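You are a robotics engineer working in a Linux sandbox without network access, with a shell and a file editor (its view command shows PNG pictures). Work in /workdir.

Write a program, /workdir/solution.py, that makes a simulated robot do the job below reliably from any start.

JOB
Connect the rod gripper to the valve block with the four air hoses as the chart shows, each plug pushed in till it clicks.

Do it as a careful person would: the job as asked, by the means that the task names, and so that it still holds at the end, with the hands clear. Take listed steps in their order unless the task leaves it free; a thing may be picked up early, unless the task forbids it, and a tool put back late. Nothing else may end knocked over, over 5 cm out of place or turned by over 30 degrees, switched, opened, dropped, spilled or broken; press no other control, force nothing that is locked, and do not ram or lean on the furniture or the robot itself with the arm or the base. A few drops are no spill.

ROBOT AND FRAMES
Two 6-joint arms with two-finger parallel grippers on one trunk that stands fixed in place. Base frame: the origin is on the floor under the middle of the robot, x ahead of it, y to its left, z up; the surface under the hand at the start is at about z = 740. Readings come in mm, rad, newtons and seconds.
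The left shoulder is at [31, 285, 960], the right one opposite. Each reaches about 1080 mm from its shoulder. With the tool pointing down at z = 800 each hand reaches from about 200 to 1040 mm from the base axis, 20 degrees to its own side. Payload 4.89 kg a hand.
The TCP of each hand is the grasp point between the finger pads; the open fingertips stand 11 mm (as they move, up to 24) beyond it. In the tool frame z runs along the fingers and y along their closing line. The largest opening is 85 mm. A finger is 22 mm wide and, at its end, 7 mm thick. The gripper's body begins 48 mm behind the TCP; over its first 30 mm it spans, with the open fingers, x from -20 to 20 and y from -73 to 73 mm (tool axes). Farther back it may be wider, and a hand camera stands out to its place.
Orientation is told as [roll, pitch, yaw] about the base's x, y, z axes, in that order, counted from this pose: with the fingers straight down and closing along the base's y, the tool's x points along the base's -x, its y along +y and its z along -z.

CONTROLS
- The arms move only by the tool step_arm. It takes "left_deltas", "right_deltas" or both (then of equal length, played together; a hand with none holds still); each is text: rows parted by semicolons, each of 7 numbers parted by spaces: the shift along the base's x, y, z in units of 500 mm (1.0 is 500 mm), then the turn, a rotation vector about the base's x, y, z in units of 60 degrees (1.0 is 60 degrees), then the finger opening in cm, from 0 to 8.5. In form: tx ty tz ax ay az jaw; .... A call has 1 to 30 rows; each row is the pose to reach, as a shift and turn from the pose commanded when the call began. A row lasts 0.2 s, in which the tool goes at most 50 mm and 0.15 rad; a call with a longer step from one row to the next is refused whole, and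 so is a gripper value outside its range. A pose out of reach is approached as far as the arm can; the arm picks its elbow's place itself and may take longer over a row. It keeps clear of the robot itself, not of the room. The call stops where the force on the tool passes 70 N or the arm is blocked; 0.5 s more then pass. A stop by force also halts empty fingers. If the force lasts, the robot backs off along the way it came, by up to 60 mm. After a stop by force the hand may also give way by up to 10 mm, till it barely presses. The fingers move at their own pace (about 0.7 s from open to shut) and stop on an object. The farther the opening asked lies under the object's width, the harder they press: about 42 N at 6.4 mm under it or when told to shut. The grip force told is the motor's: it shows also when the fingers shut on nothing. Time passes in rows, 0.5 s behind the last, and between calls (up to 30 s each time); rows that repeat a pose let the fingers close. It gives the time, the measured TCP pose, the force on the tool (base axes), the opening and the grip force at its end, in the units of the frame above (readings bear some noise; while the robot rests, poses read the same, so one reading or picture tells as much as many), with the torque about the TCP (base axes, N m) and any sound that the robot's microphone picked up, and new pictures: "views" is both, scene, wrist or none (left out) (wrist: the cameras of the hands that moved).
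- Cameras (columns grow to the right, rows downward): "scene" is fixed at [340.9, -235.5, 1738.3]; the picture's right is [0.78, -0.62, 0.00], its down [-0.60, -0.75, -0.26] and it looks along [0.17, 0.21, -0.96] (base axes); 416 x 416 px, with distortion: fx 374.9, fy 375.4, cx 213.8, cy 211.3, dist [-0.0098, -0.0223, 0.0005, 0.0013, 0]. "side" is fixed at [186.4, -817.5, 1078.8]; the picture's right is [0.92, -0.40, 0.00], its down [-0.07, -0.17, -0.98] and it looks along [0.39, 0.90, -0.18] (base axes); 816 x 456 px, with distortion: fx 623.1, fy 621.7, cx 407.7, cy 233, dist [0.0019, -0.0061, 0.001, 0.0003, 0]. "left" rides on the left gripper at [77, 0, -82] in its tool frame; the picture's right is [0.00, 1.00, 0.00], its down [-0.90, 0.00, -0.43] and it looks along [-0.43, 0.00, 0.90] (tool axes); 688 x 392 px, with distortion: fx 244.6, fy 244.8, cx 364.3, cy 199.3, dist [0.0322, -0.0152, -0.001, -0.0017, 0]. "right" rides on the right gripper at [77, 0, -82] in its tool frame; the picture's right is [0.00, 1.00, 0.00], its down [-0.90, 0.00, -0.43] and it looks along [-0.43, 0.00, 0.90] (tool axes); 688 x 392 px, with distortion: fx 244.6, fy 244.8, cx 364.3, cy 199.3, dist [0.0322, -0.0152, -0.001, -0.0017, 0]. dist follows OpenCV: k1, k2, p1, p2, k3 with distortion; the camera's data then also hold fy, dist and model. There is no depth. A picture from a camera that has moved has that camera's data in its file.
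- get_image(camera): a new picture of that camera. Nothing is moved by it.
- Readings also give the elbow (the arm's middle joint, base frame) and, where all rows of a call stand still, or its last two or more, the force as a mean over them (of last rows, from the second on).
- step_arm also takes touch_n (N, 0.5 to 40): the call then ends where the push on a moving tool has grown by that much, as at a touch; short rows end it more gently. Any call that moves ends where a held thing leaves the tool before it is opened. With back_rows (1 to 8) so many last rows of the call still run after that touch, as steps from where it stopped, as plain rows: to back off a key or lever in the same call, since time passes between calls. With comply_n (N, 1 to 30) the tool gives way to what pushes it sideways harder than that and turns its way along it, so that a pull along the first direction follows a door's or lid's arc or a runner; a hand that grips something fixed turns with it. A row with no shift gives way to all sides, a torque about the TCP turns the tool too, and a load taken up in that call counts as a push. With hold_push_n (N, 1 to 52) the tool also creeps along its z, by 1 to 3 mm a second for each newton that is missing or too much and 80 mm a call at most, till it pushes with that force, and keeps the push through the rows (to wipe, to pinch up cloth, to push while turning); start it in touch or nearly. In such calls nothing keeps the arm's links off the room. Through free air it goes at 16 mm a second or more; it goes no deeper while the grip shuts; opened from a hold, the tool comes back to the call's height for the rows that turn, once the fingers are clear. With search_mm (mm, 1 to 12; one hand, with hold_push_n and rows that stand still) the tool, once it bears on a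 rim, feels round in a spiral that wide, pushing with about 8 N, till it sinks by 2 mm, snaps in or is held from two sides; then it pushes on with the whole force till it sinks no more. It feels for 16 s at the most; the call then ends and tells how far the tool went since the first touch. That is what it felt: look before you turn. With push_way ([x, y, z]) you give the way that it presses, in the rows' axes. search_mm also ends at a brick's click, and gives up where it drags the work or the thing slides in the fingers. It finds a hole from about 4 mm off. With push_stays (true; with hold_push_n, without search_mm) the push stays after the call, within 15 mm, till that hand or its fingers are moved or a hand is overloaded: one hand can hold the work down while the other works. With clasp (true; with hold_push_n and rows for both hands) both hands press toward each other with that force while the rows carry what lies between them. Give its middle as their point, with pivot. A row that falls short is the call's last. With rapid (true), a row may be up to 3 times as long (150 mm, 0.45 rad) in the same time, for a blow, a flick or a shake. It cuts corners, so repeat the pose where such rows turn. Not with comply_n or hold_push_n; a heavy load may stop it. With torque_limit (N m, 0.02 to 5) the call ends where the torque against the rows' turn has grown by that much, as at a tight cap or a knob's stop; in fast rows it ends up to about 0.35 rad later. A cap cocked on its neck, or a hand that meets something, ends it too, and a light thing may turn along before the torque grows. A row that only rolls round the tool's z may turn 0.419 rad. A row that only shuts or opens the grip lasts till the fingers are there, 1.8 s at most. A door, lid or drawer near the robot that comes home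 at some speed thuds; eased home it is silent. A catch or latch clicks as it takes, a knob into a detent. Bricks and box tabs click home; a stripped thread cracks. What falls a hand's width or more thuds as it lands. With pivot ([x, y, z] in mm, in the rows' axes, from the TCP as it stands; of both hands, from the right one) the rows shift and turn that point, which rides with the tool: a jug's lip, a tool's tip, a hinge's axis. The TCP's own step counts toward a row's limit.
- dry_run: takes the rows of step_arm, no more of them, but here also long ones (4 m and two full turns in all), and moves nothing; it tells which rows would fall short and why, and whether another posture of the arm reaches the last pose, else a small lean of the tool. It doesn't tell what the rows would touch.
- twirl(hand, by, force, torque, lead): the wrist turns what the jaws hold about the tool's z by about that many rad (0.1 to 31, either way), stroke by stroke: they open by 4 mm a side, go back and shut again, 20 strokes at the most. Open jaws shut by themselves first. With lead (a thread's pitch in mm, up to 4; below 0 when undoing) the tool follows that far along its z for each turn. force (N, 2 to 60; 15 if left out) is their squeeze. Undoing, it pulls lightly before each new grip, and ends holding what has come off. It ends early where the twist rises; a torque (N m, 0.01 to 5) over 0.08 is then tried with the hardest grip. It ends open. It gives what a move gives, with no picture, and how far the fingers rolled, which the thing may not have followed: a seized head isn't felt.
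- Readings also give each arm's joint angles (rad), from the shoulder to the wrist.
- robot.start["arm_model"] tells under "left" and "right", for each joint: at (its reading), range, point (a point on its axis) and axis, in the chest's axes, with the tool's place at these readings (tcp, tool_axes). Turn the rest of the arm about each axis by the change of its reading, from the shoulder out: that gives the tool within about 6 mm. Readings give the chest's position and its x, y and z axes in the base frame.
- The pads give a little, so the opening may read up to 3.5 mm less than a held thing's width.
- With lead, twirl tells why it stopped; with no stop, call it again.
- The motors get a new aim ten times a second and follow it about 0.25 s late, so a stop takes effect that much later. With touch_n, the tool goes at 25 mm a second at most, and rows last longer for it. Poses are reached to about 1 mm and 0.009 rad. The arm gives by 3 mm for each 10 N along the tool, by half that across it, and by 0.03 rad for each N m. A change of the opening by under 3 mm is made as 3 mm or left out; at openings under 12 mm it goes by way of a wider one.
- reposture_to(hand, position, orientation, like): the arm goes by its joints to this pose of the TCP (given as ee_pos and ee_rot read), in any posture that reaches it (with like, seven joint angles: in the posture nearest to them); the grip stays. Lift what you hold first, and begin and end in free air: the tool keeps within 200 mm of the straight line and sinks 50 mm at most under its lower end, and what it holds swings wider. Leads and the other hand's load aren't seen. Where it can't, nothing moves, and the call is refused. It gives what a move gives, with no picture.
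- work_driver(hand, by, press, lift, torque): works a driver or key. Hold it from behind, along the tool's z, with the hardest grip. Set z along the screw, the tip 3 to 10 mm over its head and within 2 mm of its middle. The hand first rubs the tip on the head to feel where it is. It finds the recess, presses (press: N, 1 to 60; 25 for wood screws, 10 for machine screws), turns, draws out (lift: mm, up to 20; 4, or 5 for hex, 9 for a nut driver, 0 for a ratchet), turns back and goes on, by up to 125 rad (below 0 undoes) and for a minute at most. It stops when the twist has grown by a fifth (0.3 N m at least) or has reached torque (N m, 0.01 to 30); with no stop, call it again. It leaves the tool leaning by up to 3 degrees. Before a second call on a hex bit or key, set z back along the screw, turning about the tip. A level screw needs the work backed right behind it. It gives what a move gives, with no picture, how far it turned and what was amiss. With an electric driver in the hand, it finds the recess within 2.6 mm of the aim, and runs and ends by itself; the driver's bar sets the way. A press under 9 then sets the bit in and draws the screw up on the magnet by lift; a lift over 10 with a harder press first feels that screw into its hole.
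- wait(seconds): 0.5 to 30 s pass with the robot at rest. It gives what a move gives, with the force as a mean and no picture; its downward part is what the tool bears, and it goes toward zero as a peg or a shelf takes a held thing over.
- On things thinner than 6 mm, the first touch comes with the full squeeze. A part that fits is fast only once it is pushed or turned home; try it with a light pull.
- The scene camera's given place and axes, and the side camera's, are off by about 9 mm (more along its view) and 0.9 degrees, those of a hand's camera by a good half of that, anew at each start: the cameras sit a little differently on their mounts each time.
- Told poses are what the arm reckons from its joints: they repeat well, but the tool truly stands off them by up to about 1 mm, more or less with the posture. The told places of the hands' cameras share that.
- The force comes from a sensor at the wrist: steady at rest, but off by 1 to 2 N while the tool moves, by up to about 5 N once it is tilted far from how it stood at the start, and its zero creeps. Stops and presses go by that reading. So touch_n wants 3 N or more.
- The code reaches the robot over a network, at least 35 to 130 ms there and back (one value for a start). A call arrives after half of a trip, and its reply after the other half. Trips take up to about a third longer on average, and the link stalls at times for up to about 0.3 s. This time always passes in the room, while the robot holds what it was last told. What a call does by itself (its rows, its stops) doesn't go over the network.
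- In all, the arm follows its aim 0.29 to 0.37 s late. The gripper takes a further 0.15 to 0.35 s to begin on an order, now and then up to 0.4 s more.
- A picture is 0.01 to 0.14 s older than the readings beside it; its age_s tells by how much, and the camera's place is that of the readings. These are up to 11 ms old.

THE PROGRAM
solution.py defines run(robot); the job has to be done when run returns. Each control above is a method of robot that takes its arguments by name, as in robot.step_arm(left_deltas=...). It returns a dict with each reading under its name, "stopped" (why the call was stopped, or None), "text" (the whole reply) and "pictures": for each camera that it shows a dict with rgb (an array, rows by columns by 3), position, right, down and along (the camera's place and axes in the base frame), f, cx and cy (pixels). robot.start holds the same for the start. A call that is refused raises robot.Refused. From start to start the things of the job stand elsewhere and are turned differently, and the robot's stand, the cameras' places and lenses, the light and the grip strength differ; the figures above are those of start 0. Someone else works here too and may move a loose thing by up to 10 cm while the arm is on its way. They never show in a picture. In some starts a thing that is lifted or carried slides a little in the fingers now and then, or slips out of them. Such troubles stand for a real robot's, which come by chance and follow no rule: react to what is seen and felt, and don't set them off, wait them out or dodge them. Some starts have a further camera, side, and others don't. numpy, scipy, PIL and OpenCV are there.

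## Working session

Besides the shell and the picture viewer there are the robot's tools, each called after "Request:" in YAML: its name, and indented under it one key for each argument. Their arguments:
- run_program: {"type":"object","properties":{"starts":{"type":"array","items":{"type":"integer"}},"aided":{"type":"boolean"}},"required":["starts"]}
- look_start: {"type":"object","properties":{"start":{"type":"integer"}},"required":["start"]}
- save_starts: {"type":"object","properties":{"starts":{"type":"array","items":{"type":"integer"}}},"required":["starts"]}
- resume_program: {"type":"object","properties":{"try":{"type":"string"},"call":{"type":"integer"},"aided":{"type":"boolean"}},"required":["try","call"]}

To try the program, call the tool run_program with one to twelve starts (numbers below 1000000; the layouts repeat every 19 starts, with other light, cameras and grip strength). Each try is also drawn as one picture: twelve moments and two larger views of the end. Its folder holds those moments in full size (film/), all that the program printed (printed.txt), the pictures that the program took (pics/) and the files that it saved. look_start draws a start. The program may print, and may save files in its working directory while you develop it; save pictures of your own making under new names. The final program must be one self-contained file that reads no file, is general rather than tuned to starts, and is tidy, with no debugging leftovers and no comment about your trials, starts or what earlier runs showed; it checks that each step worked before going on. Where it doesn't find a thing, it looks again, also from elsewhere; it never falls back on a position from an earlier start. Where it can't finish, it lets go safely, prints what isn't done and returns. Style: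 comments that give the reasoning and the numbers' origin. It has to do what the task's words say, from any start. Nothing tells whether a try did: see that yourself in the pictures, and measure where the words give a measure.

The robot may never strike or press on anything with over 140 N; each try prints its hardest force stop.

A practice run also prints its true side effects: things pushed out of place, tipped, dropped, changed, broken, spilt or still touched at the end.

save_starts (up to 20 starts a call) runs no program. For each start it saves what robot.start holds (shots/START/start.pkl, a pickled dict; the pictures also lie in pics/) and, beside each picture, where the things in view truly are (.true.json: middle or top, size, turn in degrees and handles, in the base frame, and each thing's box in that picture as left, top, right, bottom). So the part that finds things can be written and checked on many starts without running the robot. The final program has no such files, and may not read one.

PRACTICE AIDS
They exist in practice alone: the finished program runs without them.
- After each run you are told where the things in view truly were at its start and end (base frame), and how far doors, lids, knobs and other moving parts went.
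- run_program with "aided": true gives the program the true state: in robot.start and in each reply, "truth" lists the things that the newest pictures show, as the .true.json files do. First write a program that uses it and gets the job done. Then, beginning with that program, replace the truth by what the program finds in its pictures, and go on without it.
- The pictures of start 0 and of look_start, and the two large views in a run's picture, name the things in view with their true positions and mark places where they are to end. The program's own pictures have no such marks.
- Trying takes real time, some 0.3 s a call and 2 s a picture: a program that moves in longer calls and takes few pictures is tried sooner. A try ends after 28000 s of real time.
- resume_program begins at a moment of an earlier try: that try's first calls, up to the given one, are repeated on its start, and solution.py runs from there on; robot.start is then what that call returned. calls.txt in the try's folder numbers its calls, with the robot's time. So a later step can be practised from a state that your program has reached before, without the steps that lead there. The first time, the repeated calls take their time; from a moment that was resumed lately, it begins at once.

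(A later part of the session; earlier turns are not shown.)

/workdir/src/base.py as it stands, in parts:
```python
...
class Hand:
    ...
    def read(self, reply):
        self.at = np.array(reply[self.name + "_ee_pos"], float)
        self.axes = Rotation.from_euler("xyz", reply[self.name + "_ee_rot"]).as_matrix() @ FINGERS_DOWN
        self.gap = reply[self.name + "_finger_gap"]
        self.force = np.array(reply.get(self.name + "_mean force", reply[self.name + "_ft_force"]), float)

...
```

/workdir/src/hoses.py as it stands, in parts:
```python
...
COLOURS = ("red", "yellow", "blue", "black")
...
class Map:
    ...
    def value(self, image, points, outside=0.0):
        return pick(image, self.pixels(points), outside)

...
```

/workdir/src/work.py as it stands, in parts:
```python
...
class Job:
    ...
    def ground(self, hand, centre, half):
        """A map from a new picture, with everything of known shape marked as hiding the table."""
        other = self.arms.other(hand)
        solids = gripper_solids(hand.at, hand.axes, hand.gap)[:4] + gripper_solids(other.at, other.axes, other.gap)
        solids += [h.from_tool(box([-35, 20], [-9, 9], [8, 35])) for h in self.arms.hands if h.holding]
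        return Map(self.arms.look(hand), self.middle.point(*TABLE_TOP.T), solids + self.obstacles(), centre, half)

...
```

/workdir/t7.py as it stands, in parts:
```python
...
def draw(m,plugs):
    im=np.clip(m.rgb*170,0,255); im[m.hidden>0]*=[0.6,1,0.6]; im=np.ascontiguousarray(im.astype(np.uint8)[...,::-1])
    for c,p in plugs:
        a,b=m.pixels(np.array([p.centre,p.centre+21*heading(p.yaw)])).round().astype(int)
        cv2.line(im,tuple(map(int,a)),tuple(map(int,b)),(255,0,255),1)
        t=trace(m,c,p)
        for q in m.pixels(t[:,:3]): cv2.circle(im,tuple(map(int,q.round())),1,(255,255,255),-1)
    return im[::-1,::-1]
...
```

```bash
cd /workdir && sed -n 480,670p src/work.py; cat src/dev.py; cat build.sh
```

```text
            return pitch if -8 < pitch < 9.5 and abs(ahead) < 4.5 else None
        self.note("gauge", colour, hand, up, None)
        return None

    def insert(self, hand, colour, up, lean):
        """Push the held plug into its port; whether it clicked."""
        port, aside = self.port(colour, hand), np.array([0.0, up])
        def push(depth, aside, **options):
            self.go(hand, *self.port_pose(hand, colour, (depth, *aside), lean), **options)
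            return port.local(hand.from_tool(hand.tip))[0]
        push(-4, aside, step=3, rest=2)
        self.note("before", colour, hand)
        zero, clicks = hand.force, self.arms.heard.count("snap")
        # Held back at the rim, this push ends at 20 N, which doesn't shift the plug in the pads.
        depth = push(7, aside, step=2, rest=2)
        self.note("entered", depth, hand.force - zero)
        for _ in range(3):
            # Deeper than 17 the pads meet the block.
            if not (hand.holding and 2.5 < depth < 17) or self.arms.heard.count("snap") > clicks:
                break
            # Yield to what presses from the side. The catch takes about 20 N, and the plug slides
            # in the pads from 30 N on. The push bends the hand down by nearly 1 mm.
            aside += np.clip(port.local(port.centre + hand.force - zero)[1:] / STIFFNESS, -2.5, 2.5)
            depth = push(depth + 34 / STIFFNESS, aside + [0, 0.8], step=2, rest=2)
            self.note("pushed", lean, aside, depth, hand.force - zero, "snap" * (self.arms.heard.count("snap") > clicks))
        if self.arms.heard.count("snap") == clicks:
            push(-8, aside, step=4)
            return False
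        self.seated.add((colour, hand))
        self.go(hand, hand.at, step=3)
        self.let_go(hand, back=10)
        return True

    def push_home(self, hand, colour, anyway):
        """Up to three tries at the port; whether the plug clicked. `anyway` also tries one that seems to lie badly."""
        self.go(hand, *self.port_pose(hand, colour, (-20, 0, 8)), step=15)
        # The port's funnel takes a tip that is 3 mm off; each new try is aimed a little differently.
        for up, nod in ((1, -1), (3, 2), (-1.5, -3)):
            pitch = self.gauge(hand, colour) if hand.holding else None
            if not hand.holding or (pitch is None and not anyway):
                break
            if self.insert(hand, colour, up, max(nod - (pitch or 0), -4.5)):
                return True
        self.go(hand, *self.port_pose(hand, colour, (-20, 0, 8)), step=6)
        return False

    def plug_in(self, hand, colour):
        """Put the held plug into its port, with new grips if need be, or else back on the table."""
        for last in (False, False, True):
            if not (hand.holding and self.bring(hand, colour)) or self.push_home(hand, colour, anyway=last):
                break
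            if hand.holding and not last:
                self.regrip(hand, colour)
        if hand.holding:
            self.lay_down(hand, colour)
            self.let_go(hand)

    def unplug(self, hand, colour, depth):
        """Draw out a plug that stands so deep in its port; whether the hand then holds it."""
        hand.tip, hand.jaw = held_points()[0], 24
        at, axes = self.port_pose(hand, colour, (depth, 0, 0))
        self.note("unplug", colour, hand.name)
        if (self.travel(hand, at + 25 * UP, axes) and not self.go(hand, at, step=3, touch_n=8)
                and self.shut(hand, at, axes, 2 * PLUG_RADIUS)):
            self.seated.discard((colour, hand))
            self.go(hand, *self.port_pose(hand, colour, (-15, 0, 0)), step=3)
        return hand.holding

    def bring(self, hand, colour):
        """Carry the held plug to its port, with the other hand's beside it; whether it got there."""
        other = self.arms.other(hand)
        at, axes = self.port_pose(hand, colour, (-40, 0, 28))
        if not other.holding:
            return self.draw_back(hand) and self.give_way(other, at, axes) and self.carry({hand: (at, axes)})
        beside = self.port_pose(other, colour, (-40, 0, 28))[0]
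        beside[1] = at[1] + other.side * max(other.side * (beside[1] - at[1]), 135)
        return self.draw_back(hand) and self.draw_back(other) and self.carry({hand: (at, axes), other: (beside, axes)})

    def share_out(self, colour, plugs):
        """Which hand takes which plug, the farther hand first: it then gives way toward the middle."""
        hands = [hand for hand in self.arms.hands if (colour, hand) not in self.seated]
        if len(plugs) == 2:
            # The ends may cross, so it is the hose's two sides that tell left from right; 170 back they are apart.
            k = min(len(plugs[0].hose) - 1, len(plugs[1].hose) - 1, int(170 / STRIDE))
            one, two = (plug.hose[k] for plug in plugs)
            if np.cross(heading(one[3]) + heading(two[3]), one[:3] - two[:3])[2] < 0:
                plugs = plugs[::-1]
        else:
            hands = [max(hands, key=lambda hand: hand.side * self.middle.local(plugs[0].centre)[1])]
        return sorted(zip(hands, plugs), key=lambda end: end[0].side * self.middle.local(end[1].centre)[1])

    def lay_open(self, colour, ends):
        """Free one of a loose hose's ends that is buried or can't be grasped; whether there was such a one.
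        A hose that is taken from under another winds round it, and drags it along."""
        def hindered(hand, plug):
            return not self.takeable(hand, plug) or (buried(plug) is not None and self.bother[colour] < 300)
        # Of two ends that hinder each other, it may be the second that lies on top.
        for hand, plug in ends[::-1] if len(self.laid[colour]) % 2 else ends:
            seen = hindered(hand, plug) and self.look_down(hand, colour, plug, wide=True)
            if seen and hindered(hand, seen[1]) and self.pull_free(hand, colour, *seen):
                return True
        return False

    def connect(self, colour, ends):
        """Take a hose's loose ends in hand, and put them into their ports. Both are held before the first
        goes in, since a hose that is fast at one end springs with the other toward the block."""
        # The second round picks up what has slipped out meanwhile.
        for hand, plug in ends * 2:
            if not hand.holding and not self.fetch(hand, colour, plug):
                break
        for hand in self.arms.hands:
            self.plug_in(hand, colour)

    def start_over(self, colour):
        """Draw a hose out into the open by its one seated end."""
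        hand = next(hand for hand in self.arms.hands if (colour, hand) in self.seated)
        if self.unplug(hand, colour, SEATED) and self.draw_back(hand):
            at = self.middle.point(-240, hand.side * 80, CARRY - self.middle.centre[2])
            if self.give_way(self.arms.other(hand), at, hand.aim[1]):
                self.carry({hand: (at, None)})
        if hand.holding:
            self.lay_down(hand, colour)
            self.let_go(hand)

    def loose(self, colour):
        return sum((colour, hand) not in self.seated for hand in self.arms.hands)

    def delay(self, colour, plugs):
        """The lower, the sooner a hose's turn: a half-done one first, then those in front of the ports,
        before seated ones hang over them, but none before a loose one that lies on it."""
        if not self.all_clear(colour, plugs):
            return 700 + self.bother[colour]
        aside = abs(np.mean([self.middle.local(plug.centre)[1] for plug in plugs]))
        hemmed = any(plug.slots[0] < 0.5 for plug in plugs)
        under = [400 + length for plug in plugs for other, length in plug.covers if self.loose(other) == 2]
        return aside + 60 * hemmed + max(under, default=0) + self.bother[colour] - 300 * (len(plugs) == 1)

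    def work(self):
        self.find_the_blocks()
        self.read_chart()
        halves = dict.fromkeys(COLOURS, 0)
        for _ in range(40):
            found = self.overview()
            colour = min(found, key=lambda colour: self.delay(colour, found[colour]))
            plugs = self.search(colour, found[colour])
            self.note("hose", colour, *plugs, {c: round(self.delay(c, found[c])) for c in found})
            doubtful, ends = not self.all_clear(colour, plugs), plugs and self.share_out(colour, plugs)
            halves[colour] = halves[colour] + 1 if self.loose(colour) == 1 else 0
            if halves[colour] > 2:
                self.start_over(colour)
            elif ends and self.loose(colour) == 2 and self.lay_open(colour, ends):
                self.bother[colour] += 40
            else:
                self.bother[colour] += 120
                self.connect(colour, ends)
            # A plug that comes out of its port pops, and one that isn't on the table may stick in it.
            if doubtful or "pop" in self.arms.heard or not self.undone():
                self.check_ports()
            if not self.undone():
                return

    def undone(self):
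        return [f"the {colour} hose at the {name}" for colour in COLOURS
                for hand, name in zip(self.arms.hands, ("left block", "right block")) if (colour, hand) not in self.seated]

    def stand_clear(self):
        """Put down what is still held, and take the hands up and back."""
        for hand in self.arms.hands:
            if hand.holding:
                self.set_down(hand)
                self.let_go(hand)
            self.rise(hand, HIGH)
        if self.middle:
            self.arms.move({hand: (self.middle.point(-170, hand.side * 220, 240), tool_axes(self.middle.yaw, 0))
                            for hand in self.arms.hands})

    def note(self, *args):
        pass


def run(robot):
    job = Job(robot)
    try:
        job.work()
    except (Trouble, robot.Refused) as trouble:
        print("Stopped:", trouble)
    job.stand_clear()
    print("Not connected: " + ", ".join(job.undone()) if job.undone() else "All four hoses are connected.")


# ---- development logging (not part of the final program)
import pickle, sys, traceback
DEV_TIME = 850
LOG = dict(views=[], moves=[], notes=[])
_look, _move, _run = Arms.look, Arms.move, run
def _who():
    return [f.name for f in traceback.extract_stack() if f.name in Job.__dict__][-3:]
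class _Spy:
    def __init__(s, r): s.r = r; s.n = 0; s.last = None; s.capped = False
    def __getattr__(s, k):
        a = getattr(s.r, k)
        if k in ("step_arm", "get_image", "dry_run", "wait"):
            def f(**kw):
                s.n += 1
                if s.last and s.last.get('time', 0) > DEV_TIME and not s.capped:
                    s.capped = True; raise Trouble('dev cap')
                s.last = a(**kw); return s.last
            return f
        return a
def look(self, hand):
    v = _look(self, hand); r = self.robot.last; p = r["pictures"][hand.name]
    pic = {k: x for k, x in p.items() if k != "rgb"}; pic["png"] = cv2.imencode(".png", p["rgb"])[1]
    o = self.other(hand)
    LOG["views"].append(dict(n=self.robot.n, who=_who(), cam=hand.name, pic=pic, tool=(hand.at, hand.axes), camera=hand.camera, gap=hand.gap,
                             truth=r.get("truth"), holding=hand.holding, other=(o.at, o.axes, o.gap, o.holding),
                             seated=[(c, h.name) for c, h in JOB.seated], blocks=[(b.centre, b.yaw) for b in JOB.blocks.values()]))
    return v
def move(self, goals, **kw):
    s = _move(self, goals, **kw); r = self.robot.last
    LOG["moves"].append(dict(n=self.robot.n, who=_who(), stopped=s, heard=r.get("heard"), kw=kw, t=r["time"],
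        hands={h.name: (np.array(g[0], float), h.at, h.force, h.gap) for h, g in goals.items()}))
    if (s and "touch_n" not in kw) or (r.get("heard") and r.get("heard") != "snap"):
        LOG["notes"].append(f"{self.robot.n} !! {_who()} stopped {s} heard {r.get('heard')}")
    return s
def note(self, tag, *a):
    def f(x):
        if isinstance(x, Plug): return "(%.1f %.1f %.0f s%.2f)" % (*x.centre[:2], x.yaw, x.score)
        if isinstance(x, Hand):
            self.arms.look(x); LOG["views"][-1]["tip"] = x.tip; LOG["views"][-1]["tag"] = tag
            T = [t for t in self.arms.robot.last.get("truth") or [] if "plug" in t["name"]]
            if not T: return x.name
            tip = x.from_tool(x.tip); fw = -x.axes[:, 0] * [1, 1, 0]; fw /= np.linalg.norm(fw)
            t = min(T, key=lambda t: np.linalg.norm(tip - 21 * fw - t["centre"])); p = np.radians(t["tilt"] - 90)
            d = t["centre"] + 21 * (np.cos(p) * fw + np.sin(p) * UP) - tip
            return "%s tiperr[%.1f %.1f] pitch %d" % (x.name, d @ fw, d[2], t["tilt"] - 90)
        if isinstance(x, (float, np.floating)): return "%.2f" % x
        if isinstance(x, np.ndarray): return str(np.round(x, 1).tolist())
        return str(x)
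    LOG["notes"].append(" ".join([str(self.arms.robot.n), "t%.0f" % LOG["moves"][-1]["t"], tag] + [f(x) for x in a]))
_init = Job.__init__
def init(self, robot):
    global JOB
    JOB = self; _init(self, robot)
Arms.look, Arms.move, Job.note, Job.__init__ = look, move, note, init
def run(robot):
    try:
        _run(_Spy(robot))
    finally:
        pickle.dump(LOG, open("log.pkl", "wb")); open("notes.txt", "w").write("\n".join(LOG["notes"]) + "\n")
#!/bin/sh
cd /workdir; cat src/base.py src/calib.py src/hoses.py src/chart.py src/shapes.py src/held.py src/work.py > solution.py
[ "$1" = dev ] && cat src/dev.py >> solution.py
python3 -m pyflakes solution.py 2>/dev/null || python3 -m py_compile solution.py
```

```bash
cd /workdir && cat src/hoses.py src/held.py src/shapes.py; cat st.py an.py
```

```text
# ------------------------------------------------------- hoses and their plugs
# A plug, along its axis from its middle (measured in the hand cameras): taper from
# -21, coloured sleeve from -16 to -1, metal collar to 9, nipple to 21.
PLUG_RADIUS = 7.0
PLUG_HALF = 21.0
GRIP_BACK = 11.5        # the pads' middle behind the plug's: 8 mm are left to the block when it is home
HOSE_LENGTH = 466.0     # between the plugs
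STRIDE = 6.0            # between the points of a traced hose
LYING = TABLE + PLUG_RADIUS
COLOURS = ("red", "yellow", "blue", "black")
CLEAR_FIT = 0.72        # free plugs fit to 0.75 and better, bends and crossings to 0.7 at most


class Plug:
    def __init__(self, centre, yaw, score=0.0):
        self.centre, self.yaw, self.score = np.array(centre, float), (float(yaw) + 180) % 360 - 180, score

    def point(self, along, left=0.0):
        along, left = (np.asarray(v, float)[..., None] for v in (along, left))
        return self.centre + along * heading(self.yaw) + left * heading(self.yaw + 90)


def sleeve_of(plug, left=0.0):
    return Plug(plug.point(-GRIP_BACK, left), plug.yaw)


def box(xs, ys, zs):
    return np.array(list(itertools.product(xs, ys, zs)), float)


def colour_masks(rgb, background):
    """Each hose colour's share (0 to 1) in each pixel. The hoses' channel contrasts are
    about 0.45, and 0.18 where half a pixel is table. Black has at most half of the table's
    light, and shadows have two thirds at least."""
    r, g, b = np.moveaxis(rgb, -1, 0)
    def share(more, less):
        return np.clip(((more - less) / (more + less + 0.15) - 0.07) / 0.22, 0, 1)
    yellow, blue = share(g, b), share(b, r)
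    red = share(r, g) * (1 - yellow)
    black = np.clip((0.64 - rgb.max(-1) / background) / 0.16, 0, 1) * (1 - np.max([red, yellow, blue], 0))
    return dict(red=red, yellow=yellow, blue=blue, black=black)


class Map:
    """A view laid out on the level of lying plugs, a pixel to the mm, and split by hose colour.
    What the `solids` cover or lies outside the `field` (all given by corner points) is marked as hidden."""

    def __init__(self, view, field, solids, centre, half, level=LYING):
        self.eye, self.level, self.origin = view.at, level, np.round(centre[:2]) - half
        steps = np.arange(2 * half + 1)
        grid = np.stack(np.broadcast_arrays(self.origin[0] + steps[:, None], self.origin[1] + steps, level), -1)
        rgb = view.sample(view.rgb, grid)
        hidden = np.ones(grid.shape[:2], np.uint8)
        self.paint(hidden, field, 0)
        hidden[np.isnan(rgb[..., 0])] = 1
        for solid in solids:
            if solid[:, 2].min() < self.eye[2] - 10:
                self.paint(hidden, np.minimum(solid, [np.inf, np.inf, self.eye[2] - 10]), 1)
        self.rgb = rgb = cv2.GaussianBlur(np.nan_to_num(rgb), (0, 0), 0.6)
        self.hidden = cv2.dilate(hidden, np.ones((5, 5))).astype(np.float32)
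        # Closing over 41 mm wipes out even two plugs side by side and leaves the table's own shading.
        light = cv2.GaussianBlur(rgb.mean(2), (0, 0), 1.5) * (1 - self.hidden)
        background = cv2.morphologyEx(light, cv2.MORPH_CLOSE, np.ones((41, 41))) + 1e-3
        self.masks = {name: mask * (1 - self.hidden) for name, mask in colour_masks(rgb, background).items()}
        self.masks["black"] *= background > 0.4
        self.any = np.minimum(sum(self.masks.values()), 1)

    def pixels(self, points):
        way = np.asarray(points) - self.eye
        onto = self.eye[:2] + way[..., :2] * (self.level - self.eye[2]) / way[..., 2:]
        return (onto - self.origin)[..., ::-1]

    def paint(self, image, corners, value):
        cv2.fillConvexPoly(image, cv2.convexHull(np.round(self.pixels(corners)).astype(np.int32)), value)

    def value(self, image, points, outside=0.0):
        return pick(image, self.pixels(points), outside)

    def unknown(self, colour):
        """Where a hose of that colour could be without being seen."""
        return np.minimum(self.hidden + self.any - self.masks[colour], 1).clip(0)

    def plugs(self):
        return {colour: find_plugs(self, colour) for colour in COLOURS}

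    def taken(self):
        """Where something lies or may lie: hoses, hidden ground, and the plugs' metal ends, which no colour shows."""
        taken = ((self.any > 0.6) | (self.hidden > 0)).astype(np.uint8)
        for plug in itertools.chain(*self.plugs.values()):
            if plug.score > CLEAR_FIT:
                for reach, half in ((9, 6.5), (PLUG_HALF, 3)):
                    self.paint(taken, plug.point(*box([0, reach], [-half, half], [0]).T[:2]), 1)
        return taken

    def free(self):
        return clearance(self.taken)


def plug_probes():
    """Rows of (along, across, radius there, coloured or not, weight) about a plug's outline."""
    parts = [([-15, -11, -7, -2.2], [-5.5, -2, 2, 5.5], 7, 1, 3.0),     # sleeve
             ([-18.5], [-4.4, 4.4], 5.8, 1, 0.5),                       # taper
             ([-24, -28, -32], [-1.2, 1.2], 3, 1, 1.0),                 # hose
             ([0.2, 2.5, 6], [-4.5, -1.5, 1.5, 4.5], 7, 0, 2.5),        # collar
             ([-14, -10, -6, -2], [-8.2, 8.2], 0, 0, 1.0),              # beside the sleeve
             ([-20.5], [-7.2, 7.2], 0, 0, 0.5),                         # beside the taper
             ([-24.5, -28], [-5.3, 5.3], 0, 0, 1.5)]                    # beside the hose
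    rows = np.array([(u, v, r, on, weight / len(us) / len(vs))
                     for us, vs, r, on, weight in parts for u in us for v in vs])
    return rows / [1, 1, 1, 1, rows[:, 4].sum()]


PROBES = plug_probes()


def plug_likeness(ground, colour, unknown, centres, axes):
    """How well plugs at these middles and axes would explain the map: 1 at best."""
    along, across, radius, coloured, weight = PROBES.T
    sideways = np.cross(axes, ground.eye - centres)
    sideways /= np.linalg.norm(sideways, axis=-1, keepdims=True)
    facing = np.cross(sideways, axes)
    bulge = np.sqrt(np.maximum(radius ** 2 - across ** 2, 0))
    points = centres[:, None] + sum(part[:, None] * way[:, None]
                                    for part, way in ((along, axes), (across, sideways), (bulge, facing)))
    seen, doubt = np.moveaxis(ground.value(np.dstack([ground.masks[colour], unknown]), points), -1, 0)
    wrong = abs(seen - coloured) * (1 - doubt) + doubt * (0.15 + 0.35 * coloured)
    # Most probes also fit a bare hose, which can't fill the sleeve, or a sleeve
    # taken crosswise, which has no hose behind it.
    sleeve, hose = (1 - wrong[:, (radius == r) & (coloured == 1)].mean(1) for r in (7, 3))
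    return (1 - wrong @ weight) * sleeve * (0.5 + 0.5 * hose)


def fit_plug(ground, colour, unknown, plug, rounds):
    """The best fit near `plug`; `rounds` lists (reach in mm, reach in degrees) of ever finer searches."""
    for reach, turn in rounds:
        shifts = np.linspace(-reach, reach, 7)
        trials = box(shifts, shifts, np.linspace(-turn, turn, max(7, int(turn / 5) + 1)))
        centres, yaws = plug.centre + trials * [1, 1, 0], np.radians(plug.yaw + trials[:, 2])
        scores = plug_likeness(ground, colour, unknown, centres, np.column_stack([np.cos(yaws), np.sin(yaws), 0 * yaws]))
        # Averaging the near-best steadies the result against the pixel grain.
        share = np.exp((scores - scores.max()) / 0.004) * (abs(trials[:, 2] - trials[scores.argmax(), 2]) < 25)
        shift = share @ trials / share.sum()
        plug = Plug(plug.centre + shift * [1, 1, 0], plug.yaw + shift[2], scores.max())
    return plug


def find_plugs(ground, colour):
    """The plugs of that colour in the map, the clearest first."""
    unknown = ground.unknown(colour)
    disc = cv2.getStructuringElement(cv2.MORPH_ELLIPSE, (13, 13)).astype(np.float32)
    full = cv2.filter2D(ground.masks[colour], -1, disc / disc.sum())
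    found = []
    for _ in range(14):
        i, j = np.unravel_index(full.argmax(), full.shape)
        if full[i, j] < 0.68:       # a hose alone fills 0.55 of the disc
            break
        cv2.circle(full, (int(j), int(i)), 11, 0, -1)
        sleeve = np.array([*(ground.origin + [i, j]), ground.level])
        trials = box([-3, 0, 3], [-3, 0, 3], np.arange(0, 360, 10))
        axes = np.array([heading(yaw) for yaw in trials[:, 2]])
        centres = sleeve + trials * [1, 1, 0] + 9 * axes
        best = plug_likeness(ground, colour, unknown, centres, axes).argmax()
        plug = fit_plug(ground, colour, unknown, Plug(centres[best], trials[best, 2]), [(3, 12), (1.2, 4)])
        # Where two ends cross, they look like a plug the other way round; but its hose breaks off.
        if plug.score > 0.45 and broken_off(ground, colour, follow(ground, colour, plug, 80))[-1]:
            plug.score *= 0.7
        found.append(plug)
    return distinct([plug for plug in found if plug.score > 0.45])


def distinct(plugs, apart=11):
    """Without repeats: two real plugs are at least their width (14) apart."""
    kept = []
    for plug in sorted(plugs, key=lambda p: -p.score):
        if all(np.linalg.norm(plug.point(-9) - other.point(-9)) > apart for other in kept):
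            kept.append(plug)
    return kept


def follow(ground, colour, plug, length):
    """The likeliest way of the hose from a plug backward, as rows of (x, y, z, heading toward the plug).
    Many paths are grown at once; the one that stays on the colour with the least bending wins."""
    worth = cv2.GaussianBlur(ground.masks[colour] + 0.5 * ground.unknown(colour), (0, 0), 1.5)
    bends = np.arange(-24, 25, 4)
    paths = np.array([[[*plug.point(-PLUG_HALF)[:2], TABLE + 3, plug.yaw]]])
    scores = np.zeros(1)
    for _ in range(int(length / STRIDE)):
        yaws = (paths[:, -1, 3, None] + bends).ravel()
        paths = np.repeat(paths, len(bends), 0)
        ends = paths[:, -1, :3] - STRIDE * np.column_stack([np.cos(np.radians(yaws)), np.sin(np.radians(yaws)), 0 * yaws])
        scores = (scores[:, None] - (bends / 30) ** 2).ravel() + ground.value(worth, ends, 0.5)
        order = np.argsort(-scores)
        cells = np.round(np.column_stack([ends[:, :2] / 2, yaws / 8]))[order]
        keep = order[np.sort(np.unique(cells, axis=0, return_index=True)[1])[:60]]
        paths = np.concatenate([paths[keep], np.column_stack([ends, yaws])[keep, None]], 1)
        scores = scores[keep]
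    return paths[0]


def broken_off(ground, colour, path):
    """For each point of a path whether it is lost by then: a hose runs on under other things, but not over bare table."""
    return np.cumsum(ground.value(ground.masks[colour] + ground.unknown(colour), path[:, :3], 1) < 0.3) > 2


def examine(ground, colour, plug):
    """Note with a plug where it was seen from, the room for the fingers, its hose as far as it
    shows (`hose`), and which other hoses lie on that, how far from the plug (`covers`)."""
    plug.eye, plug.slots = ground.eye, finger_slots(ground, sleeve_of(plug), PLUG_RADIUS)
    path = follow(ground, colour, plug, HOSE_LENGTH / 2 + 30)
    shown = (ground.value(ground.masks[colour], path[:, :3]) > 0.4) & ~broken_off(ground, colour, path)
    plug.hose = path[:np.flatnonzero(shown).max(initial=0) + 1]
    corners = np.vstack([plug.point(-2), plug.hose[:, :3]])
    lengths = np.arange(-18, STRIDE * (len(plug.hose) - 1), 1.5)
    knots = [-19, *STRIDE * np.arange(len(plug.hose))]
    line = np.column_stack([np.interp(lengths, knots, coordinate) for coordinate in corners.T])
    gaps = ground.value(ground.masks[colour], line) < 0.3
    plug.covers = [(other, length) for other in COLOURS
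                   for length in lengths[gaps & (ground.value(ground.masks[other], line) > 0.6)]]
    return plug


def clearance(taken):
    """Each pixel's distance from the edge of what is taken; specks under 3 mm don't count."""
    solid = cv2.morphologyEx(taken, cv2.MORPH_OPEN, np.ones((3, 3)))
    return cv2.distanceTransform(1 - solid, cv2.DIST_L2, 5) - 0.5


def finger_slots(ground, spot, radius):
    """Where the fingers (22 by 7) best come down beside a round thing at `spot`:
    (the play that leaves them, how far the hand is left of the spot, the opening)."""
    # Under 6 mm from the thing, so that no second hose fits in between.
    inner = np.arange(radius + 1.5, radius + 5.6, 0.5)
    along = np.linspace(-8.5, 8.5, 9)[:, None]
    plays = [ground.value(ground.free, spot.point(along, side * (inner + 3.5))).min(0) - 3.5 for side in (1, -1)]
    left, right = (inner[np.minimum(play, 3).argmax()] for play in plays)
    return min(play.max() for play in plays), (left - right) / 2, left + right


# ------------------------------------------------------------ the plug in hand
GRIP_TILT = 7.0         # keeps the hand's body off the valves, with both ends of the pads on the plug
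TIP_DROP = 25.2         # the fingertips' lowest edge under the TCP at that tilt


def grip_pose(spot):
    """The hand's pose with the fingertips on the table and `spot` (a place and heading) between the pads."""
    axes = tool_axes(spot.yaw, GRIP_TILT)
    return np.array([*(spot.centre - (TIP_DROP - PLUG_RADIUS) * axes[:, 2])[:2], TABLE + TIP_DROP]), axes


def held_points(ahead=0.0, up=0.0, pitch=0.0):
    """In the tool's frame, for a plug that has slid and pitched so much in the pads: its tip,
    and the upper front edges of its nipple and of its sleeve."""
    at, axes = grip_pose(Plug([0, 0, LYING], 0))
    points = np.array([[PLUG_HALF, 0, 0], [20, 0, 3], [-1.3, 0, 6.8]]) + [GRIP_BACK, 0, 0]
    return (Rotation.from_euler("y", -pitch, degrees=True).apply(points) + [ahead, 0, LYING + up] - at) @ axes


def held_edges(view, port):
    """The heights on the face at which the camera sees those two edges of a plug held just before
    a `port`: the nipple's against the dark hole, the sleeve's against the bright collar.
    None if the plug hides the hole."""
    heights, across = np.arange(9, -30, -0.2), np.arange(-8, 8.1, 0.2)
    face = view.sample(view.rgb, port.point(0, across, heights[:, None]), 0)
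    # The nipple mirrors the room in stripes, of which one is always bright.
    line = face[:, abs(across) < 1.6].mean(2).max(1)
    # Between the hole (radius 4) and the brass ring (7.5) the face shows.
    field = np.median(face[abs(heights - 1) < 3][:, abs(abs(across) - 5.85) < 0.65].mean(2))
    darkest = np.where(abs(heights - 1.3) < 2.3, line, np.inf).argmin()
    if line[darkest] > 0.6 * field:
        return None
    nipple = heights[darkest + np.argmax(line[darkest:] > 0.6 * line[darkest] + 0.4 * field)]
    # Every sleeve is dark in at least one channel.
    fall = ndimage.gaussian_filter1d(face[:, abs(across) < 2.5].min(2).mean(1), 2.5, order=1)
    return nipple, heights[np.where(abs(nipple - heights - 15) < 7, fall, np.inf).argmin()]


def held_lie(view, port, edges):
    """The (ahead, up, pitch) of the held plug that explain these edges. They are seen to 0.4 mm;
    a grasp leaves about 1.5 and 0.8 mm, and a sliding plug pitches by some 10 degrees."""
    eye = port.local(view.at)
    def misfit(lie):
        rays = port.local(view.from_tool(held_points(*lie)[1:])) - eye
        return [*(eye[2] - eye[0] * rays[:, 2] / rays[:, 0] - edges) / 0.4, *lie / [1.5, 0.8, 10]]
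    return optimize.least_squares(misfit, np.zeros(3)).x


# ------------------------------------------------------- what stands in the way
def gripper_solids(at, axes, gap):
    """Convex parts of a hand: each finger with its links, and the body with the camera.
    Sizes are from the job sheet; the fingertips advance from 11 to 24 as they shut."""
    tip = 24.3 - 13.3 * (gap / 85) ** 3
    parts = []
    for side in (-1, 1):
        pad = box([-11.5, 11.5], [gap / 2 - 0.5, gap / 2 + 8], [tip, tip - 38])
        links = np.vstack([box([-11.5, 11.5], [gap / 2, gap / 2 + 14], [tip - 18]),
                           box([-20, 20], [gap / 2 - 8, gap / 2 + 32], [tip - 46]), box([-20, 20], [5, 75], [-62])])
        parts += [pad * [1, side, 1], links * [1, side, 1]]
    parts.append(np.vstack([box([-20, 20], [-75, 75], [-48]), box([-55, 55], [-75, 75], [-85, -220])]))
    parts.append(box([55, 105], [-35, 35], [-65, -130]))
    return [at + part @ axes.T for part in parts]


# Boxes of a block as (inward, half width, height over the table), triangulated
# from the hand cameras: its base plate, its body, and the valves or jaws on top.
BLOCK_BOXES = [((-7, 92), 96, 9), ((-3, 85), 79, 84), ((20, 85), 79, 152)]


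# As (inward, left, up) from midway between the blocks' ports, and measured in the hand cameras:
# the table top, and the room in which the chart stands, which is as colourful as the hoses.
TABLE_TOP = box([-372, 300], [-645, 645], [-PORT_HEIGHT])
CHART_BOX = box([105, 350], [-330, 330], [-PORT_HEIGHT, 340])


def block_solids(block):
    return [block.point(*box(inward, [-half, half], np.array([0, height]) - PORT_HEIGHT).T)
            for inward, half, height in BLOCK_BOXES]


def touches(boxes, at, axes, gap, margin=3.0):
    """Whether a hand in this pose would come within `margin` of a box (corner points, nearly square to the base)."""
    points = np.vstack([(share * part[:, None] + (1 - share) * part).reshape(-1, 3)
                        for part in gripper_solids(at, axes, gap) for share in (0.15, 0.3, 0.5)])
    return any(((points > corners.min(0) - margin) & (points < corners.max(0) + margin)).all(1).any()
               for corners in boxes)
import sys,re,glob,collections
r=sys.argv[1]
for d in sorted(glob.glob(f'runs/{int(r):03d}_start*'),key=lambda d:int(d.split('start')[1])):
    N=open(d+'/notes.txt').read().splitlines()
    seq=''
    for l in N:
        w=l.split()
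        if len(w)<3: continue
        if w[1]=='!!': seq+='!' if 'left the tool' not in l else 'S'; continue
        k=w[2]
        if k=='hose': seq+=' '+w[3][:3].upper()+':'
        elif k=='pushed': seq+='+' if 'snap' in l else 'j'
        else: seq+=dict(plug='.',hover='h',held='G',missed='x',pull='P',before='i',entered='',port='',hooked='H',gauge='g',regrip='R',unplug='U').get(k,'?')
    print(d.split('start')[1],seq)
import pickle,sys,os,glob
exec(''.join(open(f'/workdir/src/{n}.py').read() for n in('base','calib','hoses','chart','shapes','held','work')))
from mont import mont
np.set_printoptions(precision=1,suppress=True,linewidth=200)
def load(r,s): return pickle.load(open(f'/workdir/runs/{r:03d}_start{s}/log.pkl','rb'))
def view(l): return View(dict(l['pic'],rgb=cv2.imdecode(l['pic']['png'],1)),l['tool'],l['camera'])
def raw(l): return cv2.imdecode(l['pic']['png'],1)[...,::-1]
def at(L,n): return min(L['views'],key=lambda l:abs(l['n']-n))
def moves(L,a,b):
    for m in L['moves']:
        if a<=m['n']<=b:
            print(m['n'],'t%.0f'%m['t'],[w for w in m['who'] if w!='go'][-1],*[f'{h[0]} {g} e{p-g} F{f} gap{gap}' for h,(g,p,f,gap) in m['hands'].items()],(m['stopped'] or '')[:28],m['heard'] or '')
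def tplugs(l,c=''): return [t for t in l['truth'] or [] if 'plug' in t['name'] and c in t['name']]
PORTS=dict(blue=(0, 2), yellow=(1, 0), red=(2, 3), black=(3, 1))
def solids(l):
    S=gripper_solids(*l['tool'],l['gap'])[:4]+gripper_solids(*l['other'][:3])
    B=[Block(*b) for b in l['blocks']]
    for b in B:S+=block_solids(b)
    for c,h in l['seated']:
        b=B[h=='right'];S.append(b.port(PORTS[c][h=='right'])-b.centre+b.point(*box([-33,0],[-8,8],[-8,8]).T))
    return S
def gmap(l,half=230,centre=None):
    v=view(l);M=Block((l['blocks'][0][0]+l['blocks'][1][0])/2,0);return Map(v,M.point(*TABLE_TOP.T),solids(l)+[M.point(*CHART_BOX.T)],v.at if centre is None else centre,half)
def show(m,taken=None):
    im=np.clip(m.rgb*170,0,255); im[m.hidden>0]*=[0.6,1,0.6]
    if taken is not None: im[(taken>0)&(m.hidden==0)]=im[(taken>0)&(m.hidden==0)]*0.6+[100,0,100]
    return np.ascontiguousarray(im.astype(np.uint8)[::-1,::-1,::-1])

def rawv(r,s,ns,cols=2,scale=1):
    L=load(r,s); ls=[at(L,n) for n in ns]
    mont([np.ascontiguousarray(raw(l)[::-1,::-1]) for l in ls],cols,'v/a.png',scale,[f"{s} {l['n']} {l['cam']} {l['who'][-2:]}" for l in ls])
def rawm(items,cols=2,scale=1):
    ims=[];labs=[]
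    for r,s,n in items:
        l=at(load(r,s),n); ims.append(np.ascontiguousarray(raw(l)[::-1,::-1])); labs.append(f"{s} {l['n']} {l['cam']} {l['who'][-2:-1]}")
    mont(ims,cols,'v/a.png',scale,labs)
```

```bash
cd /workdir && python3 - <<'E'
import re
s=open('src/hoses.py').read()
old="""    plug.covers = [(other, length) for other in COLOURS
                   for length in lengths[gaps & (ground.value(ground.masks[other], line) > 0.6)]]
"""
new="""    under = {other: lengths[gaps & (ground.value(ground.masks[other], line) > 0.6)] for other in COLOURS}
    # A hose across covers four of these points; a single one is only a dark seam.
    plug.covers = [(other, length) for other in COLOURS if len(under[other]) > 1 for length in under[other]]
"""
assert old in s
open('src/hoses.py','w').write(s.replace(old,new))
E
sed -i 's/trace(m,c,p)/examine(m,c,p).hose/' pl.py; cat pl.py; ./build.sh dev; cp -r src src_v5
```

```text
exec(open('/workdir/an.py').read())
import re
def pulls(r,s,colour='',a=0,b=9999):
    L=load(r,s); out=[]
    for x in L['notes']:
        w=x.split()
        if len(w)>3 and w[2]=='pull' and colour in w[3] and a<=int(w[0])<=b:
            f=[float(v) for v in re.findall(r'-?\d+\.?\d*',x.split('(',1)[1])]
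            out.append(dict(n=int(w[0]),c=w[3],h=w[4],p=f[:3],k=int(f[4]),shift=np.array(f[6:9])))
    return L,out
def tile(L,u,half=170):
    l=[v for v in L['views'] if v['n']<=u['n'] and 'look_down' in ' '.join(v['who'])or v['n']<=u['n'] and 'map_over' in v['who'] and v['gap']<40][-1]
    p=Plug([*u['p'][:2],LYING],u['p'][2]); m=gmap(l,half,p.point(-40)); im=show(m); W=2*half
    def px(q): q=m.pixels(np.array([q[0],q[1],LYING])); return (W-int(q[0]),W-int(q[1]))
    h=trace(m,u['c'],p); cv2.arrowedLine(im,px(p.centre),px(p.centre+u['shift']),(0,255,0),1)
    if u['k']<len(h): cv2.circle(im,px(h[u['k']]),5,(255,255,255),1)
    return im
if __name__=='__main__':
    ims=[];labs=[]
    for a in sys.argv[1:]:
        r,s,c,lo,hi=a.split(':'); L,U=pulls(int(r),int(s),c,int(lo),int(hi))
        for u in U: ims.append(tile(L,u)); labs.append(f"{s} {u['n']} {u['h']} k{u['k']} {u['shift'][:2]}")
    mont(ims,5,'v/a.png',0.9,labs)
```

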